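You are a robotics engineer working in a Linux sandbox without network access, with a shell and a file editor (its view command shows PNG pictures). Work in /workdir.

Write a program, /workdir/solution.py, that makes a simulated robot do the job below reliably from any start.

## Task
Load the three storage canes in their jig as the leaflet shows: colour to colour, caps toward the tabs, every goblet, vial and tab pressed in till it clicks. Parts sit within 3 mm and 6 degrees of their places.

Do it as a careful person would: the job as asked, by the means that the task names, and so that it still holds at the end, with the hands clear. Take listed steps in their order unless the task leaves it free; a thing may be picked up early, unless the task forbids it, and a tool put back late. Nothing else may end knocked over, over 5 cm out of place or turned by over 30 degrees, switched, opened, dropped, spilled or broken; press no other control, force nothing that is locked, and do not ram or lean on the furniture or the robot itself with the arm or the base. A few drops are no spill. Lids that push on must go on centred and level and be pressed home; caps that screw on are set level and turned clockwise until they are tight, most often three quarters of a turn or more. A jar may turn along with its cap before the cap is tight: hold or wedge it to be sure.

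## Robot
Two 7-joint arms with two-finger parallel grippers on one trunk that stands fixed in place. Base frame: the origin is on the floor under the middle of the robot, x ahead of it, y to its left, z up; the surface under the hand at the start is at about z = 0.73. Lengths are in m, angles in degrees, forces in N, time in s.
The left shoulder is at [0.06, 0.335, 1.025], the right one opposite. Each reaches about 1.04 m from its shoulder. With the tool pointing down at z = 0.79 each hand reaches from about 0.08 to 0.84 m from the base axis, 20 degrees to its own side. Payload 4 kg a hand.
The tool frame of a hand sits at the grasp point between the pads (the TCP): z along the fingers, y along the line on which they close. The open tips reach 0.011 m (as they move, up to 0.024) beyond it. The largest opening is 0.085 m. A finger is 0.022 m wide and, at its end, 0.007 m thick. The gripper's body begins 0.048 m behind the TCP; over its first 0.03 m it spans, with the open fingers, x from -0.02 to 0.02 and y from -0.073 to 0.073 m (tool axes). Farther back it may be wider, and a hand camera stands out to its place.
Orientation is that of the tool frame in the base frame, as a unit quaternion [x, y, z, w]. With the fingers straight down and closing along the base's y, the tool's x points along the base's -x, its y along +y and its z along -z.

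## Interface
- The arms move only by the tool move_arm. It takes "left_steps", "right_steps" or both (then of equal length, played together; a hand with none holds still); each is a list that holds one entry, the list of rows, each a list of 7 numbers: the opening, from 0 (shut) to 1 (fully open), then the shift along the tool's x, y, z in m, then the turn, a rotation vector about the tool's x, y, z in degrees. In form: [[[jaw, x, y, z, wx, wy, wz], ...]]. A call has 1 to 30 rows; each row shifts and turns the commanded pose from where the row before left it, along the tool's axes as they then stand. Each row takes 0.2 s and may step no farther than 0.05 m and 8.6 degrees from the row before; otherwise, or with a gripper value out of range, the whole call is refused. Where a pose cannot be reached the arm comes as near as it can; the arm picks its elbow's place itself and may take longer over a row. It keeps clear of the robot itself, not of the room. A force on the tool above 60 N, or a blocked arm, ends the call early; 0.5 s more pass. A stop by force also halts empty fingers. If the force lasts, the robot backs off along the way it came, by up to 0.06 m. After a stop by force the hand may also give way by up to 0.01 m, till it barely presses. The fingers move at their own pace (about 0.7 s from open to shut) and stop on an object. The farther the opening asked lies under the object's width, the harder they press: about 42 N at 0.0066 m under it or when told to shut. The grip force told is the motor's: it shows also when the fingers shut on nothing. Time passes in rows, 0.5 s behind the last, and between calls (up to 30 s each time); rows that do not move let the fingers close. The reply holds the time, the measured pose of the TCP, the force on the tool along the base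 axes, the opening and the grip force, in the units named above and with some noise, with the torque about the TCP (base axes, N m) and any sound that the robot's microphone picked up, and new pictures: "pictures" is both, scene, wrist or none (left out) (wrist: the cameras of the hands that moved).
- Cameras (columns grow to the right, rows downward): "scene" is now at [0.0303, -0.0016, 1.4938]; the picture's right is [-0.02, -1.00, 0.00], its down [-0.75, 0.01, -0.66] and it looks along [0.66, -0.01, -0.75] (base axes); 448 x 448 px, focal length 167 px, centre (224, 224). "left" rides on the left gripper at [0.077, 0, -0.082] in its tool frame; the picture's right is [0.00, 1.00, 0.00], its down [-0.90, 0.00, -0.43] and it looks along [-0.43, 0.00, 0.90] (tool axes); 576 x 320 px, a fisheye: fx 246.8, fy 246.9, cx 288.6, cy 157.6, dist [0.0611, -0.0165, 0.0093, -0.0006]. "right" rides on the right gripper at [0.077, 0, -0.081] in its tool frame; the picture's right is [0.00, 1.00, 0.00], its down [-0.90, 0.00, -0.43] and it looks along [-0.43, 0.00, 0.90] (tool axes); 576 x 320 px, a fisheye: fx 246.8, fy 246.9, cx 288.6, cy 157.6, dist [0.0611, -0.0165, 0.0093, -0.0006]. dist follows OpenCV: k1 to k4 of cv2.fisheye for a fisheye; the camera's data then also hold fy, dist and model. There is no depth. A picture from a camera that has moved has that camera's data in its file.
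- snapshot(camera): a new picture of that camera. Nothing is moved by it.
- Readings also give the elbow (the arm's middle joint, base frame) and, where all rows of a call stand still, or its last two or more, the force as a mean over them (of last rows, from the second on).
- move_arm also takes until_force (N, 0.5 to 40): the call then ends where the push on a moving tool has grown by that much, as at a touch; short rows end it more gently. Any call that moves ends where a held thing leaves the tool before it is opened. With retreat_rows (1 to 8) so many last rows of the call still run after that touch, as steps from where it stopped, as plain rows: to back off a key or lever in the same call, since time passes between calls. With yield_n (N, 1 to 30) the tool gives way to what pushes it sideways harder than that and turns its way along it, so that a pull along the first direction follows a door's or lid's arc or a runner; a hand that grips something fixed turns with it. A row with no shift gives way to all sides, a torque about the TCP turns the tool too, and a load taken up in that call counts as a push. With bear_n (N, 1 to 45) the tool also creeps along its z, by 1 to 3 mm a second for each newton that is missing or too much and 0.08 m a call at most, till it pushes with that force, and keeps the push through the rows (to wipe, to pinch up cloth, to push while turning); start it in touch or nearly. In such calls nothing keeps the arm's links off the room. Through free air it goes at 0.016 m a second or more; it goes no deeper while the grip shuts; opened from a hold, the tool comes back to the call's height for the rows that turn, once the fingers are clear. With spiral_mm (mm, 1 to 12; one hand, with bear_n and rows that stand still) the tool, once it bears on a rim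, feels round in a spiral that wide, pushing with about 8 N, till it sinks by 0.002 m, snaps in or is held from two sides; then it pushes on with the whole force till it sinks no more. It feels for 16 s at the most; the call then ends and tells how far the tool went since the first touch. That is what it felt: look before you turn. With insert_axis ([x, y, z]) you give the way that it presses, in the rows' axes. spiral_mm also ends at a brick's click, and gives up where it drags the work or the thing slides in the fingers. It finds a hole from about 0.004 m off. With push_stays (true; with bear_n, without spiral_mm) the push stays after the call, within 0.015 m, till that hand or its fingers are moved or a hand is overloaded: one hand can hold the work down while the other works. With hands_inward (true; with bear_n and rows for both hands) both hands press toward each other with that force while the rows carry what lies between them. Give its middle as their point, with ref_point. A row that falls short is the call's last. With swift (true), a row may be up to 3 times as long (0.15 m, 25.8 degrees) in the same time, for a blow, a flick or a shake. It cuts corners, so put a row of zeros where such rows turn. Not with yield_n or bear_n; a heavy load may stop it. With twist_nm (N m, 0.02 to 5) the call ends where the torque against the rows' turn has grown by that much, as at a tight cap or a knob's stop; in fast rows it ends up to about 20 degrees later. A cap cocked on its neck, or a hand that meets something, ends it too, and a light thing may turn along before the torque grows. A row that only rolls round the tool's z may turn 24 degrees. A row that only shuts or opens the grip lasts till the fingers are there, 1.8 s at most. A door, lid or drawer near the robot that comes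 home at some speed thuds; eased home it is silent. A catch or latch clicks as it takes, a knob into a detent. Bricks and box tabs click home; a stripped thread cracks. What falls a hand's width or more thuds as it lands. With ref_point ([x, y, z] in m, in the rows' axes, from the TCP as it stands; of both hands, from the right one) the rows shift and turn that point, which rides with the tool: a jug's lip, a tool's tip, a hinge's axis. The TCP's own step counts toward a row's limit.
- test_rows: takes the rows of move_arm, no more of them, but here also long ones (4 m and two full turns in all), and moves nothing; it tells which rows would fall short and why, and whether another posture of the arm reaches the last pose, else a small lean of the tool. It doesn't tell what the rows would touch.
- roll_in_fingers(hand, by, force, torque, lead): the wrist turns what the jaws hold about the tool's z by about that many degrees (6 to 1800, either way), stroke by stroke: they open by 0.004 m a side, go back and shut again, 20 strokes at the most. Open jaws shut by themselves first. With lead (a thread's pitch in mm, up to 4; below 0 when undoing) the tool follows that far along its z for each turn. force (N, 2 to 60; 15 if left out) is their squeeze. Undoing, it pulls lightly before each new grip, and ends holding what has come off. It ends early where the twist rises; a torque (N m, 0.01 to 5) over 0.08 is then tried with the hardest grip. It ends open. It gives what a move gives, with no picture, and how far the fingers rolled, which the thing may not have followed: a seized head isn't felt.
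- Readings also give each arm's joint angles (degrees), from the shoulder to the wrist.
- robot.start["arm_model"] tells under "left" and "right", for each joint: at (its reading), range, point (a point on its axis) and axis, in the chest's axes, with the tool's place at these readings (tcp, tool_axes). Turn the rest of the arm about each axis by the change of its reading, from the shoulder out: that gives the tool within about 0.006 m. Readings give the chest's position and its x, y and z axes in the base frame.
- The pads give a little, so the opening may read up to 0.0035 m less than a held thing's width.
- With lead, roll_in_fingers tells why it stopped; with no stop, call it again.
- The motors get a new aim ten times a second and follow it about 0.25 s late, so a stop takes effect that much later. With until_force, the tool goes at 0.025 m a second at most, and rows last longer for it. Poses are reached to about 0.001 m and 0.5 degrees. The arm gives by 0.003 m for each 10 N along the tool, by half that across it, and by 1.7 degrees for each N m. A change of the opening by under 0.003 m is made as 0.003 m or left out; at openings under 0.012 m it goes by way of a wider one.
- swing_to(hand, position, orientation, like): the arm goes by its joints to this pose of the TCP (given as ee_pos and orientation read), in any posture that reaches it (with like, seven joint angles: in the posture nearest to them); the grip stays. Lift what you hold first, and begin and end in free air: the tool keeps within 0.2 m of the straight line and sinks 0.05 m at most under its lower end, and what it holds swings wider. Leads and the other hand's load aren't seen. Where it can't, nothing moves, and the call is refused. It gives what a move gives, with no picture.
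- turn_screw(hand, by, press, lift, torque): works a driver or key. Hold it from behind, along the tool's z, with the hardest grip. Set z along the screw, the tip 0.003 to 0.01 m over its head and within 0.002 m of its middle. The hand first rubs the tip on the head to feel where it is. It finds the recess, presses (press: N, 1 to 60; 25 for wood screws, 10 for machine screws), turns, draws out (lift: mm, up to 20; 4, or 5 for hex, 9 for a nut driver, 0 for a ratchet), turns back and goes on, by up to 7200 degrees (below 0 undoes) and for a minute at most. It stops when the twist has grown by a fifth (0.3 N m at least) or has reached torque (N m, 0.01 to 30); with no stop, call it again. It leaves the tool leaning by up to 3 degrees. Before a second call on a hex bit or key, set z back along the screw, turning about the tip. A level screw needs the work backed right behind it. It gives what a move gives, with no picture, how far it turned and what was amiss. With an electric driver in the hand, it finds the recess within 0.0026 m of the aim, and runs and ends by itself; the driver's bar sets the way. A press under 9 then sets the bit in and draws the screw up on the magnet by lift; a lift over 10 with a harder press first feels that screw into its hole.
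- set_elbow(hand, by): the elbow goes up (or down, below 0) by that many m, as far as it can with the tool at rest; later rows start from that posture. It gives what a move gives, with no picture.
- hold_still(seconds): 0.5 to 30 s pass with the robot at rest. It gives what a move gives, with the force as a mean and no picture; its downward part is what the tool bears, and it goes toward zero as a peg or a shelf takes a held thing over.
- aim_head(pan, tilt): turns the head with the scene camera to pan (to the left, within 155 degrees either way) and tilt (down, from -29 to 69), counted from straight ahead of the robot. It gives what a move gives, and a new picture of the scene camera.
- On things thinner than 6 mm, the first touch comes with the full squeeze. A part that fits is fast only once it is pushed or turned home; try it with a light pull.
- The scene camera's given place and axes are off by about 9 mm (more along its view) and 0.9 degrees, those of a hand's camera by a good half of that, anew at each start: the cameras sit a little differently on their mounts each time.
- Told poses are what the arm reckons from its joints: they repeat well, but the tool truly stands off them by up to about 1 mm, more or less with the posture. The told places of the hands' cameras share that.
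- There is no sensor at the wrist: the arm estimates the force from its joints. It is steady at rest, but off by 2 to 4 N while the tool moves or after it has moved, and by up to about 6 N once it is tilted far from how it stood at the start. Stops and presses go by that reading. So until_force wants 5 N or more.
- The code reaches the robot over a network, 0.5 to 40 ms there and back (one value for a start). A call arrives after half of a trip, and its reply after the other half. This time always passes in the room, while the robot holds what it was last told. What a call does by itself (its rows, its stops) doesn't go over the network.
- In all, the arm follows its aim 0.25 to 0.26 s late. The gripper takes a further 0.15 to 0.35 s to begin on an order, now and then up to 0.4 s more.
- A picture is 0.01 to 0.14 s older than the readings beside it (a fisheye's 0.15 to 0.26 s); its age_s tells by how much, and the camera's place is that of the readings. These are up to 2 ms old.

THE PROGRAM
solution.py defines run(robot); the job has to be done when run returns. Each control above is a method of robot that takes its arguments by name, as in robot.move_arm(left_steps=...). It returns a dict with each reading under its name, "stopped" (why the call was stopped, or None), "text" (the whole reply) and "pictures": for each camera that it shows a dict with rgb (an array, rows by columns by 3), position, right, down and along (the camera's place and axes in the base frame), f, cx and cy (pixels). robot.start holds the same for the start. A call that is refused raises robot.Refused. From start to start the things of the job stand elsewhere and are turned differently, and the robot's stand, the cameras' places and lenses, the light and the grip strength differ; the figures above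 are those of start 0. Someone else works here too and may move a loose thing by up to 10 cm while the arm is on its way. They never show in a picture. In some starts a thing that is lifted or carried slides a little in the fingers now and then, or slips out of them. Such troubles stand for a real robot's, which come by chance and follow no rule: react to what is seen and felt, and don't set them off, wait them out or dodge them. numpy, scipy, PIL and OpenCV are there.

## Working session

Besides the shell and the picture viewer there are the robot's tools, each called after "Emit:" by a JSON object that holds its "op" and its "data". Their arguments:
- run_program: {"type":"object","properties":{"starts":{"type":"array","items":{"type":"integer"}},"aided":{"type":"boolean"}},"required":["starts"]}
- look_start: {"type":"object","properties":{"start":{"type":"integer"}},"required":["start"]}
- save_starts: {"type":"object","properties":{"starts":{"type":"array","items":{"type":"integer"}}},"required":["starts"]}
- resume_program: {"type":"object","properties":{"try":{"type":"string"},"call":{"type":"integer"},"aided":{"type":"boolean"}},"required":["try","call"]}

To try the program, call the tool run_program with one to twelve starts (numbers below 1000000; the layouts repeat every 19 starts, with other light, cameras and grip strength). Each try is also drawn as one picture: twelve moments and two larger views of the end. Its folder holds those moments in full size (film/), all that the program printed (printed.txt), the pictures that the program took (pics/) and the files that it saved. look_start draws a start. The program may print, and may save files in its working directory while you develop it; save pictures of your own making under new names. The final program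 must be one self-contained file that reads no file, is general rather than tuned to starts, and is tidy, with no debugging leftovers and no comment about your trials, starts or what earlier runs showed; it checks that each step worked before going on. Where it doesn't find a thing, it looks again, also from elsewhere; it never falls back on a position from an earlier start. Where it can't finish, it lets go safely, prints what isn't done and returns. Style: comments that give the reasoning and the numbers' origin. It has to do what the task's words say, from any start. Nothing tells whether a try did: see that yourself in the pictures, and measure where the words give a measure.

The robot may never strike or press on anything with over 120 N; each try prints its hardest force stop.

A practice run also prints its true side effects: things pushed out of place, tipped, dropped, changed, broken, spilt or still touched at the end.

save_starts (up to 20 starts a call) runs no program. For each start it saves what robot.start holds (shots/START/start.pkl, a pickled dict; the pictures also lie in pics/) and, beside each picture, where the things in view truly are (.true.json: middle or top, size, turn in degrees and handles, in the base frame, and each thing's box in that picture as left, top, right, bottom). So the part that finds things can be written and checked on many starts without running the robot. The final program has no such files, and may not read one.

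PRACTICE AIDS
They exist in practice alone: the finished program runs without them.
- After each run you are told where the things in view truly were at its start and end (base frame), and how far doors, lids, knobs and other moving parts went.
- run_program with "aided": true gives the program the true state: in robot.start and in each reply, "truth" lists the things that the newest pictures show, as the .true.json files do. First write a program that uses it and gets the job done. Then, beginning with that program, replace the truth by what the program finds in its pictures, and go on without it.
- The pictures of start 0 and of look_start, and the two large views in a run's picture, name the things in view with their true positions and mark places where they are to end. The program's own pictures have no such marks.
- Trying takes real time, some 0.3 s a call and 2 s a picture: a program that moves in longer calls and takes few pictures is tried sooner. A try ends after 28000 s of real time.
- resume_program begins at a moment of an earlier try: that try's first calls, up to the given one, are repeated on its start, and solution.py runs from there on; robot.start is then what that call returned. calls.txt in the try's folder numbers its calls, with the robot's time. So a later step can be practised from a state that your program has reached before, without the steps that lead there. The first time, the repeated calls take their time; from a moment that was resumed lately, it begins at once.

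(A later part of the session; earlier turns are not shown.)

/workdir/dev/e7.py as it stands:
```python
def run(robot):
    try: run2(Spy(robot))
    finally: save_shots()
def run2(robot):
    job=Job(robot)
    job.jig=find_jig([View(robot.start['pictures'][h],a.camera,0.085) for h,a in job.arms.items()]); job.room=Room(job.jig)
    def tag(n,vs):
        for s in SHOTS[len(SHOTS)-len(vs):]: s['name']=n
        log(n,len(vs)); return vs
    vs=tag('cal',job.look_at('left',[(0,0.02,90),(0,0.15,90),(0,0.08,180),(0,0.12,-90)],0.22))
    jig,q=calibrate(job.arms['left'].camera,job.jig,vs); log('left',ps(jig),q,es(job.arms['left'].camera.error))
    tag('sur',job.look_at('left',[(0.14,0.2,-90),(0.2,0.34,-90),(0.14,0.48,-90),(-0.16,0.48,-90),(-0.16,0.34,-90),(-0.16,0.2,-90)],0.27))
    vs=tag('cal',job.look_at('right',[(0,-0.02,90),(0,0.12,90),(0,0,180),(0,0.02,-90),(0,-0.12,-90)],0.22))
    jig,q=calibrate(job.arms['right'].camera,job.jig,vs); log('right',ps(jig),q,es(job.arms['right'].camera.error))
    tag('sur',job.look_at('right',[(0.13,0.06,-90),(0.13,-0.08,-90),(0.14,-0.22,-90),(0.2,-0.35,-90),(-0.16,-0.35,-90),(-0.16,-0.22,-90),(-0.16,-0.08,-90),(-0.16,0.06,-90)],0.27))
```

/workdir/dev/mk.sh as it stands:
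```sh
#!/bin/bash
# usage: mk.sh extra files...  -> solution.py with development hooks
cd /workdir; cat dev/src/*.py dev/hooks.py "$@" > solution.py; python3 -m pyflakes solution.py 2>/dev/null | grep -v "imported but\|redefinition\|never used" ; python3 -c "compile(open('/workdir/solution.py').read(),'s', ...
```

```bash
cd /workdir && cat dev/src/a_basics.py dev/src/b_shapes.py dev/src/c_models.py
```

```text
import functools
import itertools
import math

import cv2
import numpy as np
from scipy.spatial import ConvexHull, cKDTree
from scipy.spatial.transform import Rotation

MM = 0.001
BENCH_Z = 0.730                     # height of the bench top, from the task
X, Y, Z = np.eye(3)
RED, BLUE, GREEN, PINK, DARK, OTHER, NOTHING = range(7)
COLOURS = (RED, BLUE, GREEN)        # the leaflet's order
COLOUR_NAME = {RED: "red", BLUE: "blue", GREEN: "green"}


# ---------------------------------------------------------------- rigid poses

def pose(position=(0, 0, 0), axes=np.eye(3)):
    """A 4 x 4 pose from its position and its axes (as columns)."""
    result = np.eye(4)
    result[:3, :3], result[:3, 3] = axes, position
    return result


def turn(axis, degrees):
    """The pose that turns about an axis through the origin."""
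    return pose(axes=Rotation.from_rotvec(np.asarray(axis) * degrees, degrees=True).as_matrix())


def shifted(frame, offset):
    """A pose moved by an offset in the base's axes."""
    return pose(offset) @ frame


def inverse(frame):
    return pose(-frame[:3, :3].T @ frame[:3, 3], frame[:3, :3].T)


def apply(frame, points):
    return points @ frame[:3, :3].T + frame[:3, 3]


def unit(vectors):
    return vectors / (np.linalg.norm(vectors, axis=-1, keepdims=True) + 1e-12)


def angle_between(a, b):
    return math.degrees(math.acos(np.clip(unit(a) @ unit(b), -1, 1)))


def turn_between(a, b):
    """Degrees by which two poses differ in orientation."""
    return math.degrees(Rotation.from_matrix(a[:3, :3].T @ b[:3, :3]).magnitude())


def heading(vector):
    return math.degrees(math.atan2(vector[1], vector[0]))


def laid(position, yaw):
    """A level pose at a position, its x axis at a heading."""
    return pose(position) @ turn(Z, yaw)


def along(position, axis):
    """The pose whose x lies along an axis and whose y is level."""
    axis = unit(axis)
    side = unit(np.cross(Z, axis)) if abs(axis[2]) < 0.999 else Y
    return pose(position, np.column_stack([axis, side, np.cross(axis, side)]))


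def ramp(value, low, high):
    """0 at low, 1 at high, straight between them."""
    return np.clip((value - low) / (high - low), 0, 1)


# ---------------------------------------------------------------- shapes

class Solid:
    """A convex piece of one colour, given by its corners in mm."""

    def __init__(self, corners, colour, rims=False):
        self.corners = np.asarray(corners, float) * MM
        self.colour = colour
        planes = ConvexHull(self.corners).equations
        self.planes = planes[np.unique(planes.round(6) + 0.0, axis=0, return_index=True)[1]]
        self.centre = self.corners.mean(0)
        self.radius = np.linalg.norm(self.corners - self.centre, axis=1).max()
        self.rims = rims            # its square edges border another colour, outline or not

    def edges(self):
        """Each edge as its two ends and the normals of its two faces."""
        on_face = np.abs(self.corners @ self.planes[:, :3].T + self.planes[:, 3]) < 1e-7
        for i, j in itertools.combinations(range(len(self.planes)), 2):
            shared = self.corners[on_face[:, i] & on_face[:, j]]
            if len(shared) == 2:
                yield shared[0], shared[1], self.planes[i, :3], self.planes[j, :3]

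    def depth(self, points):
        """About the distance of points from the solid; below zero inside it."""
        return (points @ self.planes[:, :3].T + self.planes[:, 3]).max(-1)


def box(x, y, z, colour, rims=False):
    return Solid(list(itertools.product(x, y, z)), colour, rims)


class Shape:
    """A rigid thing made of solids: what a camera sees of it and what a finger may hit."""

    def __init__(self, solids, spacing=1.5 * MM):
        self.solids, self.spacing = solids, spacing
        self.corners = np.vstack([solid.corners for solid in solids])

    def edge_samples(self):
        """Points on the edges, with each edge's direction, its faces' normals and rim flag."""
        rows = []
        for solid in self.solids:
            for a, b, first, second in solid.edges():
                count = max(1, round(np.linalg.norm(b - a) / self.spacing))
                rim = solid.rims and abs(first @ second) < 0.5
                rows += [(a + (b - a) * (k + 0.5) / count, unit(b - a), first, second, rim)
                         for k in range(count)]
        return tuple(np.array(column) for column in zip(*rows))

    def skin(self):
        """Points all over the surface, close enough that no finger fits between them."""
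        points = [self.corners, self.edge_samples[0]]
        for solid in self.solids:
            low, high = solid.corners.min(0), solid.corners.max(0)
            axes = [np.linspace(a, b, int((b - a) / (2 * self.spacing)) + 2)
                    for a, b in zip(low, high)]
            grid = np.stack(np.meshgrid(*axes), -1).reshape(-1, 3)
            points.append(grid[np.abs(solid.depth(grid)) < 0.3 * MM])
        points = np.vstack(points)
        return points[np.unique(np.round(points / MM), axis=0, return_index=True)[1]]

    def depth(self, points):
        return np.min([solid.depth(points) for solid in self.solids], axis=0)


def cast(scene, origin, rays):
    """Colour of what each ray meets first in a scene of (shape, pose), and that item's index."""
    nearest = np.full(len(rays), np.inf)
    colour, owner = np.full(len(rays), NOTHING), np.full(len(rays), -1)
    for index, (shape, frame) in enumerate(scene):
        start, local = apply(inverse(frame), origin), rays @ frame[:3, :3]
        for solid in shape.solids:
            to_centre = solid.centre - start
            near = np.flatnonzero(to_centre @ to_centre - (local @ to_centre) ** 2
                                  < solid.radius ** 2)
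            if not len(near):
                continue
            slope = local[near] @ solid.planes[:, :3].T
            slope[np.abs(slope) < 1e-9] = 1e-9
            reach = -(solid.planes[:, :3] @ start + solid.planes[:, 3]) / slope
            enter = np.where(slope < 0, reach, -np.inf).max(1)
            leave = np.where(slope > 0, reach, np.inf).min(1)
            hit = (enter < leave) & (enter > 0) & (enter < nearest[near])
            nearest[near[hit]], colour[near[hit]], owner[near[hit]] = enter[hit], solid.colour, index
    return colour, owner


# All sizes below are in mm and were measured in close pictures of the hand cameras.
# The jig's frame: origin on the bench under its middle, x along the rails toward
# "TABS THIS END", y away from the robot.
RAIL_Y = {RED: -46, BLUE: 0, GREEN: 46}
RAIL_TOP, PLATE_TOP = 18, 8
CLIPS = (-120, -56, -23, 29, 81)    # along a cane, from its middle
STRIP = 2                           # thickness of a cane's strip
RADIUS = 6.2                        # of goblets and vials


def tube(x, colour):
    """A length of goblet or vial, along x."""
    angles = np.linspace(0, 2 * np.pi, 20, endpoint=False)
    return Solid([(end, RADIUS * math.cos(a), RADIUS * math.sin(a)) for end in x for a in angles],
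                 colour, rims=True)


def pocket(end, y, colour):
    """One of a rail's two end blocks: a back wall and two cheeks, all with lead-in slopes."""
    back = [(145.6, PLATE_TOP), (145.6, 21.8), (148.7, 25.3), (157.6, 25.3), (157.6, PLATE_TOP)]
    solids = [Solid([(end * x, y + side, z) for x, z in back for side in (-10.3, 10.3)], colour)]
    cheek = [(6.4, PLATE_TOP), (6.4, 21.8), (9, 25.3), (10.3, 25.3), (10.3, PLATE_TOP)]
    for side in (-1, 1):
        solids.append(Solid([(end * x, y + side * w, z) for w, z in cheek for x in (139.5, 147)],
                            colour))
    return solids


def jig_shape():
    solids = [box((-172, 172), (-75, 75), (0, PLATE_TOP), OTHER)]
    for colour, y in RAIL_Y.items():
        solids.append(box((-145.6, 145.6), (y - 6.3, y + 6.3), (PLATE_TOP, RAIL_TOP), DARK))
        solids += pocket(-1, y, colour) + pocket(1, y, colour)
    return Shape(solids, 2 * MM)


def cane_shape(colour):
    """Origin under the strip's middle, x toward the blade, z up between the clips."""
    solids = [box((-145, 145), (-6, 6), (0, STRIP), colour),
              box((-138.3, -137), (-6, 6), (STRIP, 12), colour),      # the goblet's foot rest
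              box((130, 132.4), (-3.7, 3.7), (STRIP, 11), colour)]    # the blade for the tab
    for x, side in itertools.product(CLIPS, (-1, 1)):
        solids.append(box((x - 5, x + 5), (side * 6.7, side * 8.2), (0, 12.8), colour))
    return Shape(solids, 2 * MM)


def goblet_shape(colour):
    """Origin in the middle, x toward the white cap."""
    return Shape([tube((-47.5, 35), colour), tube((35, 47.5), OTHER)])


def vial_shape(colour):
    """Origin in the middle, x toward the coloured cap; a pink band lies near the foot."""
    return Shape([tube((10.5, 23), colour), tube((-13.6, 10.5), OTHER),
                  tube((-19.6, -13.6), PINK), tube((-23, -19.6), OTHER)])


def tab_shape(colour):
    """Origin in the middle, x along the cane, z from the slot to the white label."""
    return Shape([box((-6, 6), (-8, 8), (-8.5, 8.5), colour),
                  box((-5, 5), (-6.5, 6.5), (8.5, 8.7), OTHER, rims=True)], 1 * MM)


JIG = jig_shape()
SHAPES = {(kind, colour): build(colour) for colour in COLOURS
          for kind, build in (("cane", cane_shape), ("goblet", goblet_shape),
                              ("vial", vial_shape), ("tab", tab_shape))}


def fingertip(opening):
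    """How far the tips reach past the TCP: 57 mm links swing them back as they open."""
    return 0.0242 - 0.0525 * (1 - math.sqrt(1 - ((opening / 2 - 0.0047) / 0.057) ** 2))


@functools.lru_cache(maxsize=None)
def gripper_shape(opening_mm):
    """Fingers and palm in the tool's frame: what the hand's own camera sees of it."""
    half, tip = opening_mm / 2, fingertip(opening_mm * MM) / MM
    solids = [box((-20, 20), (-40, 40), (-100, -48), OTHER)]
    for side in (-1, 1):
        links = [(half + 1, tip - 37), (half + 14, tip - 37), (half + 33, tip - 44),
                 (65 + half / 4, -64 - half / 3), (62 + half / 4, -75 - half / 3), (5, -92)]
        solids += [box((-11, 11), (side * half, side * (half + 7.2)), (tip - 38, tip), OTHER),
                   box((-11, 11), (side * half, side * (half + 13.5)), (tip - 40, tip - 6.3), OTHER),
                   Solid([(x, side * y, z) for y, z in links for x in (-19, 19)], OTHER)]
    return Shape(solids, 6 * MM)


# Behind the gripper: its coupling, the hand camera with its bracket, and the wrist.
WRIST = Shape([box((-58, 42), (-42, 42), (-135, -80), OTHER),
               box((40, 102), (-28, 28), (-125, -72), OTHER),
               box((-48, 88), (-48, 48), (-190, -125), OTHER),
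               box((-50, 50), (-50, 50), (-300, -190), OTHER)], 12 * MM)


def leaflet(foot, y):
    """A leaflet on its stand, 310 mm long and leaning back by 29 degrees, with the room under it."""
    outline = [(foot, 0), (foot + 150, 275), (450, 275), (450, 0)]
    return Solid([(x, side, z) for x, z in outline for side in y], OTHER)


# The fixed surroundings, from the jig's middle along the base's axes: two walls, this job's
# leaflet, and beyond the yellow line the neighbour's leaflet and rig.
FURNITURE = Shape([box((-1500, 1500), (-900, -457), (-700, 1500), OTHER),
                   box((450, 900), (-900, 1500), (-700, 1500), OTHER),
                   leaflet(230, (-212, 212)), leaflet(165, (525, 1100)),
                   box((-125, 130), (580, 1100), (0, 190), OTHER)])
# Loose things stand no taller than this; a travelling hand keeps above it.
CLUTTER = Shape([box((-400, 450), (-460, 1100), (-50, 45), OTHER),
                 box((-130, 130), (375, 600), (0, 60), OTHER)])
BENCH_LOW, BENCH_HIGH = np.array([-0.37, -0.46]), np.array([0.42, 0.56])    # where parts can lie
```

```bash
cd /workdir && cat dev/src/d_vision.py dev/src/f_finding.py
```

```text
# ---------------------------------------------------------------- cameras

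class Camera:
    """What has been learnt of one hand's camera: its true seat on the mount and its colour cast."""

    def __init__(self, picture, tool):
        self.mount = inverse(tool) @ told_place(picture)
        self.error = np.eye(4)
        self.gain = np.ones(3, np.float32)


def told_place(picture):
    axes = np.column_stack([picture["right"], picture["down"], picture["along"]])
    return pose(picture["position"], Rotation.from_matrix(axes).as_matrix())


def likeness(rgb, colour):
    """How much pixels look like a colour, 0 to 1, whether in shade or in a highlight."""
    r, g, b = rgb[..., 0], rgb[..., 1], rgb[..., 2]
    total = r + g + b + 40
    if colour == RED:
        return ramp((r - np.maximum(g, b)) / total, 0.10, 0.20)
    if colour == GREEN:
        return ramp(np.minimum((g - r) / total, 2.5 * (g - b) / total), 0.05, 0.14)
    if colour == BLUE:
        return ramp(np.minimum((b - r) / total, 2.5 * (b - g) / total), 0.08, 0.17)
    if colour == PINK:
        return ramp((r - g) / total, 0.025, 0.07) * ramp((b - g) / total, -0.04, -0.015)
    return ramp(total, 420, 260)


class View:
    """One fisheye picture with the pose from which it was taken."""

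    def __init__(self, picture, camera, opening):
        self.picture, self.camera, self.opening = picture, camera, opening
        self.told = told_place(picture)
        self.tool = self.told @ inverse(camera.mount)
        self.focal = np.array([picture["f"], picture["fy"]])
        self.middle = np.array([picture["cx"], picture["cy"]])

    @property
    def place(self):
        return self.told @ self.camera.error

    @property
    def eye(self):
        return self.place[:3, 3]

    @property
    def fingers(self):
        return gripper_shape(round(self.opening / MM)), self.tool

    def rgb(self):
        return self.picture["rgb"].astype(np.float32) * self.camera.gain

    def _stretch(self, angle):
        return 1 + np.polyval(np.append(self.picture["dist"][::-1], 0), angle * angle)

    def project(self, points):
        local = apply(inverse(self.place), points)
        radius = np.hypot(local[..., 0], local[..., 1]) + 1e-12
        angle = np.arctan2(radius, local[..., 2])
        scale = angle * self._stretch(np.minimum(angle, 1.5)) / radius
        return self.middle + self.focal * local[..., :2] * scale[..., None]

    def rays(self, pixels):
        flat = (pixels - self.middle) / self.focal
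        radius = np.linalg.norm(flat, axis=-1) + 1e-12
        angle = radius
        for _ in range(6):
            angle = radius / self._stretch(np.minimum(angle, 1.5))
        local = np.concatenate([flat * (np.sin(angle) / radius)[..., None],
                                np.cos(angle)[..., None]], -1)
        return local @ self.place[:3, :3].T

    def on_level(self, pixels, height):
        """Where the rays of pixels meet a level plane."""
        rays = self.rays(pixels)
        return self.eye + rays * ((height - self.eye[2]) / np.minimum(rays[..., 2:], -1e-3))

    def within(self, pixels, margin=3):
        """Pixels inside the frame and inside the lens's circle, some 275 px in radius."""
        rows, columns = self.picture["rgb"].shape[:2]
        return ((pixels.min(-1) >= margin) & (pixels[..., 0] < columns - margin)
                & (pixels[..., 1] < rows - margin)
                & (np.linalg.norm(pixels - self.middle, axis=-1) < 275 - margin))

    def sees(self, points, scene=()):
        """Which points lie in the picture, behind neither the fingers nor the given scene."""
        flat = points.reshape(-1, 3)
        free = cast([self.fingers, *scene], self.eye, unit(flat - self.eye))[1] < 0
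        return (free & self.within(self.project(flat))).reshape(points.shape[:-1])

    def sample(self, pixels, image=None):
        """Interpolated values of the picture, or of a map of its size, at pixels."""
        image = self.rgb if image is None else image
        flat = pixels.reshape(-1, 2).astype(np.float32)
        padded = np.resize(flat, (len(flat) // 1024 + 1, 1024, 2))      # remap limits a row's length
        values = cv2.remap(image, padded, None, cv2.INTER_LINEAR)
        return values.reshape(-1, *image.shape[2:])[:len(flat)].reshape(
            pixels.shape[:-1] + image.shape[2:])

    def colours_at(self, points):
        return self.sample(self.project(points))


# ---------------------------------------------------------------- fitting shapes to pictures

def outline(view, shape, frame, scene):
    """Where a shape should show colour edges: points, pixels, outward normals, inner colours."""
    points, tangents, first, second, rim = shape.edge_samples
    sight = apply(inverse(frame), view.eye) - points
    keep = rim | (((first * sight).sum(1) > 0) != ((second * sight).sum(1) > 0))
    points, tangents = apply(frame, points[keep]), tangents[keep] @ frame[:3, :3].T
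    pixels = view.project(points)
    step = view.project(points + 1e-4 * tangents) - pixels
    normals = unit(step)[:, ::-1] * (1, -1)
    keep = view.within(pixels, 5)
    points, pixels, normals = points[keep], pixels[keep], normals[keep]

    # An edge counts where the model has one colour for 2 px on one side and another on the other.
    probes = pixels[:, None] + np.array([-2, -0.4, 0.4, 2])[:, None] * normals[:, None]
    colour, owner = (a.reshape(-1, 4) for a in cast([(shape, frame), view.fingers, *scene],
                                                    view.eye, view.rays(probes).reshape(-1, 3)))
    colour = np.where(colour == NOTHING, OTHER, colour)
    rank = np.where(owner == 0, colour, NOTHING)
    flip = rank[:, 2] < rank[:, 1]
    inner = np.minimum(rank[:, 1], rank[:, 2])
    keep = ((colour[:, 0] == colour[:, 1]) & (colour[:, 2] == colour[:, 3])
            & (colour[:, 1] != colour[:, 2]) & (inner < OTHER) & (owner != 1).all(1))
    normals[flip] *= -1
    return points[keep], pixels[keep], normals[keep], inner[keep]


def find_edges(view, pixels, normals, colours, reach):
    """How far along its normal each expected edge truly lies (px), and whether it was found."""
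    offsets = np.arange(-reach - 2, reach + 2.1, 0.5)
    line = pixels[:, None] + offsets[:, None] * normals[:, None]
    sideways = normals[:, None, ::-1] * (1, -1)
    profile = sum(view.sample(line + k * sideways) for k in (-0.8, 0, 0.8)) / 3
    like = np.zeros(profile.shape[:2])
    for colour in np.unique(colours):
        like[colours == colour] = likeness(profile[colours == colour], colour)

    # The colour tells which edge it is; the steepest change of the picture tells where it is.
    slope = np.linalg.norm(profile[:, 2:] - profile[:, :-2], axis=2)
    before, here, after = slope[:, 2:-4], slope[:, 3:-3], slope[:, 4:-2]
    contrast = np.maximum(like[:, :-8], like[:, 1:-7]) - like[:, 8:]
    offsets = offsets[4:-4]
    merit = np.sqrt(here) * contrast * np.exp(-0.5 * (offsets / reach) ** 2)
    merit[(here < before) | (here < after) | (contrast < 0.3)] = 0
    best = merit.argmax(1)
    rows = np.arange(len(best))
    a, b, c = before[rows, best], here[rows, best], after[rows, best]
    peak = np.clip((c - a) / (2 * (2 * b - a - c) + 1e-6), -0.5, 0.5)
    return offsets[best] + 0.5 * peak, merit[rows, best] > 0


def edge_equations(view, shape, frame, scene, reach):
    """Found edge points, the pixel shift per metre of each, their misses, and the number sought."""
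    points, pixels, normals, colours = outline(view, shape, frame, scene)
    if not len(points):
        return points, points, np.zeros(0), 0
    miss, found = find_edges(view, pixels, normals, colours, reach)
    gradient = np.stack([((view.project(points + 1e-5 * axis) - pixels) * normals).sum(1) / 1e-5
                         for axis in (X, Y, Z)], 1)
    return points[found], gradient[found], miss[found], len(points)


def motion_jacobian(points, gradient, frame):
    """Pixel shifts for a small shift and turn (m, rad) of points about a frame, in its axes."""
    return np.hstack([gradient @ frame[:3, :3],
                      np.cross(points - frame[:3, 3], gradient) @ frame[:3, :3]])


def nudge(step):
    return pose(step[:3], Rotation.from_rotvec(step[3:6]).as_matrix())


def spread(mm, degrees):
    """Standard deviations of a pose along and about its own axes, in m and rad."""
    return np.concatenate([np.broadcast_to(mm, 3) * MM, np.radians(np.broadcast_to(degrees, 3))])


def robust_solve(jacobian, miss, sigma, moved, reach):
    """Least squares in which stray edges fade out; sigma ties the sum of steps to the start."""
    step = np.zeros(len(sigma))
    for scale in np.geomspace(max(reach / 2, 0.5), max(reach / 6, 0.35), 5):
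        # Neighbouring samples share their errors, so each counts as if good to 1 px only.
        weight = 1 / (1 + ((miss - jacobian @ step) / scale) ** 2) ** 2
        step = np.linalg.solve(jacobian.T @ (jacobian * weight[:, None]) + np.diag(sigma ** -2.0),
                               jacobian.T @ (weight * miss) - moved / sigma ** 2)
    return step


def fit(shape, frame, views, sigma, scene=(), reaches=(8, 5, 3, 2)):
    """Moves a shape till its outline lies on the views' edges; also gives the share that do."""
    moved, quality = np.zeros(6), 0.0
    for reach in reaches:
        equations = [edge_equations(view, shape, frame, scene, reach) for view in views]
        points, gradient, miss = (np.concatenate([e[k] for e in equations]) for k in range(3))
        if len(miss) < 8:
            return frame, 0.0
        jacobian = motion_jacobian(points, gradient, frame)
        step = robust_solve(jacobian, miss, sigma, moved, reach)
        frame, moved = frame @ nudge(step), moved + step
        quality = np.exp(-0.5 * ((miss - jacobian @ step) / 0.8) ** 2).sum() / sum(
            e[3] for e in equations)
    return frame, quality


def calibrate(camera, jig, views):
    """Fits the jig's place and the camera's seat together, from views turned different ways."""
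    sigma = np.concatenate([spread((20, 20, 0.01), (0.01, 0.01, 5)), spread(8, 1)])
    moved, quality = np.zeros(12), 0.0
    for reach in (16, 14, 10, 7, 5, 3, 3):
        rows, misses, sought = [], [], 0
        for view in views:
            points, gradient, miss, count = edge_equations(view, JIG, jig, (), reach)
            rows.append(np.hstack([motion_jacobian(points, gradient, jig),
                                   -motion_jacobian(points, gradient, view.place)]))
            misses.append(miss)
            sought += count
        jacobian, miss = np.vstack(rows), np.concatenate(misses)
        step = robust_solve(jacobian, miss, sigma, moved, reach)
        jig, camera.error = jig @ nudge(step[:6]), camera.error @ nudge(step[6:])
        moved += step
        quality = (np.abs(miss - jacobian @ step) < 1.5).sum() / max(sought, 1)
    return jig, quality



# ---------------------------------------------------------------- finding things

def level_grid(low, high, pitch, height):
    """Points of a level plane, indexed by x and then y."""
    x, y = np.meshgrid(np.arange(low[0], high[0], pitch), np.arange(low[1], high[1], pitch),
                       indexing="ij")
    return np.stack([x, y, np.full_like(x, height)], -1)


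def find_jig(views):
    """The jig's rough pose from its six coloured blocks and three dark rails; None if unseen."""
    pitch = 4 * MM
    grid = level_grid((0.2, -0.7), (1.0, 0.7), pitch, BENCH_Z + 22 * MM)
    best, best_score = None, 0.6
    for view in views:
        rgb, seen = view.colours_at(grid), view.sees(grid)
        maps = {colour: cv2.blur(likeness(rgb, colour) * seen, (3, 3)) for colour in (*COLOURS, DARK)}
        for yaw in np.arange(-120, -59, 1.5):
            def shown(colour, x, y):
                dx, dy, _ = apply(turn(Z, yaw), np.array([x, y, 0]) * MM) / pitch
                return cv2.warpAffine(maps[colour], np.array([[1, 0, -dy], [0, 1, -dx]]),
                                      grid.shape[1::-1])
            blocks = sum(shown(colour, x, y) for colour, y in RAIL_Y.items() for x in (-150, 150))
            rails = sum(shown(DARK, x, y) - shown(DARK, x, y - 23)
                        for y in RAIL_Y.values() for x in (-100, 0, 100))
            score = blocks / 6 + rails / 27
            at = np.unravel_index(score.argmax(), score.shape)
            if score[at] > best_score:
                best, best_score = laid((*grid[at][:2], BENCH_Z), yaw), score[at]
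    return best
```

```bash
cd /workdir && cat dev/src/e_arm.py dev/src/h_job.py; cat dev/lib.py
```

```text
# ---------------------------------------------------------------- the arms

# Shoulders from the task; link lengths from the joints' points in robot.start["arm_model"].
SHOULDER = {"left": np.array([0.06, 0.335, 1.025]), "right": np.array([0.06, -0.335, 1.025])}
UPPER_ARM, FOREARM, HAND = 0.4208, 0.3143, 0.3095
JOINT_SIGNS = {"left": np.array([-1, 1, 1, 1, 1, 1, 1]), "right": np.array([1, 1, -1, 1, -1, 1, -1])}
# Some degrees inside the joints' ranges, and clear of a straight elbow or wrist.
JOINT_LOW = np.array([-168, 3, -168, 25, -168, 18, -168])
JOINT_HIGH = np.array([168, 120, 168, 140, 168, 112, 168])
FULL_OPENING = 0.085
DOWN = pose(axes=np.diag([-1.0, 1.0, -1.0]))    # fingers down, the camera on the robot's side


def about_z(angle):
    c, s = math.cos(angle), math.sin(angle)
    return np.array([[c, -s, 0], [s, c, 0], [0, 0, 1]])


def about_y(angle):
    c, s = math.cos(angle), math.sin(angle)
    return np.array([[c, 0, s], [0, 1, 0], [-s, 0, c]])


def joints_for(side, tool, swivel):
    """Joint angles for a tool pose, the elbow swung inward from upright; None out of reach."""
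    wrist = tool[:3, 3] - HAND * tool[:3, 2] - SHOULDER[side]
    span = np.linalg.norm(wrist)
    if not 0.2 < span < UPPER_ARM + FOREARM:
        return None
    ahead = wrist / span
    up = unit(Z - ahead * ahead[2])
    inward = np.cross(up, ahead) * (1 if side == "right" else -1)
    cosine = (UPPER_ARM ** 2 + span ** 2 - FOREARM ** 2) / (2 * UPPER_ARM * span)
    swivel = math.radians(swivel)
    links = [cosine * ahead
             + math.sqrt(1 - cosine ** 2) * (math.cos(swivel) * up + math.sin(swivel) * inward)]
    links += [unit(wrist - UPPER_ARM * links[0]), tool[:3, 2]]

    # Each pair of joints, a roll and a bend, points the next link.
    axes, angles = np.eye(3), []
    for link in links:
        x, y, z = link @ axes
        angles += [math.atan2(y, x), math.acos(min(1.0, max(-1.0, z)))]
        axes = axes @ about_z(angles[-2]) @ about_y(angles[-1])
    x, y, _ = -tool[:3, 0] @ axes
    joints = np.degrees([*angles, math.atan2(y, x)]) * JOINT_SIGNS[side]
    return joints if ((JOINT_LOW < joints) & (joints < JOINT_HIGH)).all() else None


def links_at(side, joints):
    """Elbow, wrist and tool pose at these joint angles."""
    angles = np.radians(joints * JOINT_SIGNS[side])
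    axes, points = np.eye(3), [SHOULDER[side]]
    for k, length in enumerate((UPPER_ARM, FOREARM, HAND)):
        axes = axes @ about_z(angles[2 * k]) @ about_y(angles[2 * k + 1])
        points.append(points[-1] + length * axes[:, 2])
    return points[1], points[2], pose(points[3], axes @ about_z(angles[6] + math.pi))


def blend(start, end, share):
    """The pose a share of the way from one pose to another."""
    rotation = Rotation.from_matrix(start[:3, :3].T @ end[:3, :3]).as_rotvec()
    return pose(start[:3, 3] + share * (end[:3, 3] - start[:3, 3]),
                start[:3, :3] @ Rotation.from_rotvec(share * rotation).as_matrix())


@functools.lru_cache(maxsize=None)
def hand_points(opening_mm):
    return np.vstack([gripper_shape(opening_mm).skin, WRIST.skin])


class Room:
    """Keeps the arms off the furniture, which stands fixed round the jig."""

    def __init__(self, jig):
        self.origin = jig[:3, 3]

    def clear(self, side, joints, points, margin, travelling):
        """Whether the links, and points that ride with the tool, are free at these angles."""
        elbow, wrist, tool = links_at(side, joints)
        # The housings of elbow and wrist stand about 70 mm out from the links' lines.
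        if FURNITURE.depth(np.array([elbow, wrist]) - self.origin).min() < 0.062 + 2 * margin:
            return False
        riding = apply(tool, points) - self.origin
        return (FURNITURE.depth(riding).min() > margin
                and not (travelling and CLUTTER.depth(riding).min() < 0))

    def posture(self, side, tool, points, travelling=False):
        """Joint angles that reach a pose freely, the elbow a little inward if it can; or None."""
        for swivel in (15, 30, 0, 45):
            joints = joints_for(side, tool, swivel)
            if joints is not None and self.clear(side, joints, points, 10 * MM, travelling):
                return joints
        return None

    def route(self, side, start, end, points):
        """Postures to pass between two others, drawn up toward a high one as little as will do."""
        high = joints_for(side, laid((0.42, SHOULDER[side][1] / 3, 1.02), 180) @ DOWN, 15)

        def drawn(joints, share):
            return joints + share * (high - joints) * (np.arange(7) < 6)

        def free(a, b):
            count = int(np.abs(b - a).max() / 4) + 4
            return all(self.clear(side, a + (b - a) * k / count, points, 5 * MM, True)
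                       for k in range(1, count))

        routes = [[]]
        for share in (0.1, 0.2, 0.4, 0.7, 1):
            routes += [[drawn((start + end) / 2, share)], [drawn(start, share), drawn(end, share)]]
        for vias in routes:
            if all(map(free, [start, *vias], [*vias, end])):
                return [*vias, end]
        return None


class Arm:
    """One arm with its gripper and camera. Rows are relative, so it keeps the commanded pose."""

    def __init__(self, robot, side):
        self.robot, self.side, self.reading = robot, side, robot.start
        self.aim, self.jaw = self.tool, FULL_OPENING
        self.camera = Camera(robot.start["pictures"][side], self.tool)

    def read(self, name):
        return np.array(self.reading[f"{self.side}_{name}"], float)

    @property
    def tool(self):
        return pose(self.read("ee_pos"), Rotation.from_quat(self.read("orientation")).as_matrix())

    @property
    def joints(self):
        return self.read("joint angles")

    @property
    def width(self):
        return float(self.read("width"))

    @property
    def force(self):
        mean = self.reading.get(f"{self.side}_mean force")
        return self.read("force") if mean is None else np.array(mean)

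    @property
    def clicked(self):
        return "snap" in self.reading["text"].split("heard:")[-1]

    def move(self, target, step=0.03, rest=0, **options):
        """Goes straight to a pose and waits for rest rows. Tells whether nothing stopped it."""
        start = self.aim
        count = math.ceil(max(np.linalg.norm(target[:3, 3] - start[:3, 3]) / step,
                              turn_between(start, target) / 8) - 1e-6)
        poses = [blend(start, target, min(1, k / max(count, 1))) for k in range(count + rest + 1)]
        rows = []
        for before, after in zip(poses, poses[1:]):
            change = inverse(before) @ after
            rotation = Rotation.from_matrix(change[:3, :3]).as_rotvec(degrees=True)
            rows.append([self.jaw / FULL_OPENING, *change[:3, 3].round(7).tolist(),
                         *rotation.round(5).tolist()])
        for first in range(0, len(rows), 30):
            self.reading = self.robot.move_arm(**{f"{self.side}_steps": [rows[first:first + 30]]},
                                               **options)
            if self.reading["stopped"] or "bear_n" in options:
                self.aim = self.tool
                return not self.reading["stopped"]
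        self.aim = poses[-1]
        return True

    def move_by(self, offset, **options):
        return self.move(shifted(self.aim, offset), **options)

    def set_jaw(self, opening):
        self.jaw = float(opening)
        self.move(self.aim, rest=1)

    def swing(self, joints, splits=2):
        """Goes by the joints to a posture; a swing that is refused as too wide is halved."""
        target = links_at(self.side, joints)[2]
        try:
            self.reading = self.robot.swing_to(
                hand=self.side, position=target[:3, 3].tolist(), like=joints.tolist(),
                orientation=Rotation.from_matrix(target[:3, :3]).as_quat().tolist())
        except self.robot.Refused:
            return (splits > 0 and self.swing((self.joints + joints) / 2, splits - 1)
                    and self.swing(joints, splits - 1))
        self.aim = self.tool if self.reading["stopped"] else target
        return not self.reading["stopped"]

    def travel(self, room, target, load=np.zeros((0, 3))):
        """Goes high over the bench to a pose, with a load given by points in the tool's frame."""
        points = np.vstack([hand_points(round(self.width / MM)), load])
        end = room.posture(self.side, target, points)
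        route = None if end is None else room.route(self.side, self.joints, end, points)
        return route is not None and all(map(self.swing, route))

    def look(self):
        """A picture, after a rest: pictures lag by up to 0.26 s and the arm by as much."""
        self.move(self.aim, rest=1)
        picture = self.robot.snapshot(camera=self.side)["pictures"][self.side]
        return View(picture, self.camera, self.width)


# ---------------------------------------------------------------- the job

PARKED = {"left": laid((0.36, 0.55, 1.05), 180) @ DOWN, "right": laid((0.38, -0.37, 1.05), 180) @ DOWN}


class Job:
    def __init__(self, robot):
        self.robot = robot
        self.arms = {side: Arm(robot, side) for side in ("right", "left")}
        self.working = None
        self.jig = self.room = None

    def take(self, side):
        """An arm to work with; the other one is parked out of its way first."""
        if self.working != side:
            other = self.arms["left" if side == "right" else "right"]
            other.travel(self.room, PARKED[other.side])
            self.working = side
        return self.arms[side]

    def viewpoint(self, side, target, yaw, distance, offsets=(np.zeros(3),)):
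        """A tool pose that has a point in the clear middle of its picture, or None.

        The point lies 15 degrees off the fingers' direction, seen from the camera at
        (77, 0, -82) mm. Out of reach, the hand leans toward its shoulder or the open bench.
        """
        upright = turn(Z, yaw) @ DOWN @ pose((0.27 * distance - 0.077, 0, 0.082 - distance))
        for lean in (0, 10, 20, 30, 40):
            for toward in (SHOULDER[side], self.jig[:3, 3] - 0.2 * X):
                tool = pose(target) @ turn(unit(np.cross(Z, toward - target)), lean) @ upright
                tool = shifted(tool, Z * 0.7 * distance * (1 - math.cos(math.radians(lean))))
                if all(self.room.posture(side, shifted(tool, offset), hand_points(85), True)
                       is not None for offset in offsets):
                    return tool
        return None

    def look_at(self, side, stations, distance):
        """Pictures of points (x, y from the jig's middle), each with the hand at a yaw."""
        arm, views = self.take(side), []
        for x, y, yaw in stations:
            tool = self.viewpoint(side, self.jig[:3, 3] + (x, y, 0), yaw, distance)
            if tool is not None and arm.travel(self.room, tool):
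                views.append(arm.look())
        return views
import glob,sys,pickle,time
for f in sorted(glob.glob('/workdir/dev/src/*.py')): exec(compile(open(f).read(),f,'exec'))
np.set_printoptions(precision=4, suppress=True, linewidth=200)
def toolpose(rd,h): return pose(rd[h+'_ee_pos'],Rotation.from_quat(rd[h+'_orientation']).as_matrix())
def load_old(run):
    S=pickle.load(open(f'/workdir/runs/{run}/shots.pkl','rb')); cams={}
    for s in S:
        h=s['hand']
        if h not in cams: cams[h]=Camera(s['pic'],toolpose(s['read'],h))
    return [View(s['pic'],cams[s['hand']],s['read'][s['hand']+'_width']) for s in S],cams
def draw(view,items,sc=2,crop=None,gain=1.0,reach=3):
    im=cv2.resize(np.clip(view.rgb*gain,0,255).astype(np.uint8)[:,:,::-1],None,fx=sc,fy=sc,interpolation=cv2.INTER_CUBIC)
    for k,(sh,fr) in enumerate(items):
        P,px,n,c=outline(view,sh,fr,[it for j,it in enumerate(items) if j!=k])
        if not len(P): continue
        m,f=find_edges(view,px,n,c,reach)
        for p,nn,mm,ff in zip(px,n,m,f):
            q=((p+0.5)*sc-0.5).round().astype(int); cv2.circle(im,tuple(int(v) for v in q),1 if sc>3 else 0,(0,255,255) if ff and abs(mm)<0.8 else (255,0,255),-1)
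    if crop is not None:
        u,v=(view.project(np.array(crop[0]))*sc); im=cv2.getRectSubPix(im,(crop[1],crop[2]),(float(int(u)),float(int(v))))
    return im
def mont(ims,cols,name='/workdir/tmp/m.png'):
    ims=list(ims)
    while len(ims)%cols: ims.append(ims[0]*0)
    cv2.imwrite(name,np.vstack([np.hstack(ims[k:k+cols]) for k in range(0,len(ims),cols)]))
def ps(T): return '%s ypr %s'%(np.round(T[:3,3]*1000,1),np.round(Rotation.from_matrix(T[:3,:3]).as_euler('ZYX',degrees=True),2))
def es(T): return '%s rot %s'%(np.round(T[:3,3]*1000,2),np.round(Rotation.from_matrix(T[:3,:3]).as_rotvec(degrees=True),2))
sys.path.insert(0,'/workdir/dev'); from truth import truth
def start_views(s):
    st=pickle.load(open(f'/workdir/shots/{s}/start.pkl','rb'))
    return [View(st['pictures'][h],Camera(st['pictures'][h],toolpose(st,h)),0.085) for h in ('left','right')]
```

```bash
cd /workdir && dev/mk.sh dev/e7.py && ls runs && df -h /workdir | tail -1 && cat dev/truth.py && cat dev/fake.py
```

```text
002_start1
003_start0
004_start0
005_start3
006_start3
007_start3
008_start3
009_start0
009_start1
/dev/vda        252G  1.7G   80G   2% /
import json,sys
def truth(s):
    T={}
    for c in ['scene','left','right']:
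        for t in json.load(open(f'/workdir/shots/{s}/pics/000_{c}.true.json'))['things']: T[(t['name'],tuple(t['centre']))]=t
    return list(T.values())
if __name__=='__main__':
    for t in truth(int(sys.argv[1])): print(t['name'],t['centre'],t['yaw'],t['tilt'])
VERB=False
# kinematic stand-in for the robot, to check reach and routes offline
class Fake:
    class Refused(Exception): pass
    def __init__(s,n):
        s.start=pickle.load(open(f'/workdir/shots/{n}/start.pkl','rb')); s.r=dict(s.start); s.t=0; s.n=0
    def set(s,h,T,j):
        s.r=dict(s.r); s.r[h+'_ee_pos']=T[:3,3]; s.r[h+'_orientation']=Rotation.from_matrix(T[:3,:3]).as_quat(); s.r[h+'_joint angles']=j; s.r['clock']=s.t; s.n+=1; return s.r
    def swing_to(s,hand,position,orientation,like):
        s.t+=np.abs(np.array(like)-s.r[hand+'_joint angles']).max()/20+1
        if VERB: print('   swing',hand,np.round(position,3),np.round(like))
        return s.set(hand,pose(position,Rotation.from_quat(orientation).as_matrix()),like)
    def move_arm(s,**k): s.t+=1; return s.r
    def snapshot(s,camera): return s.start
```

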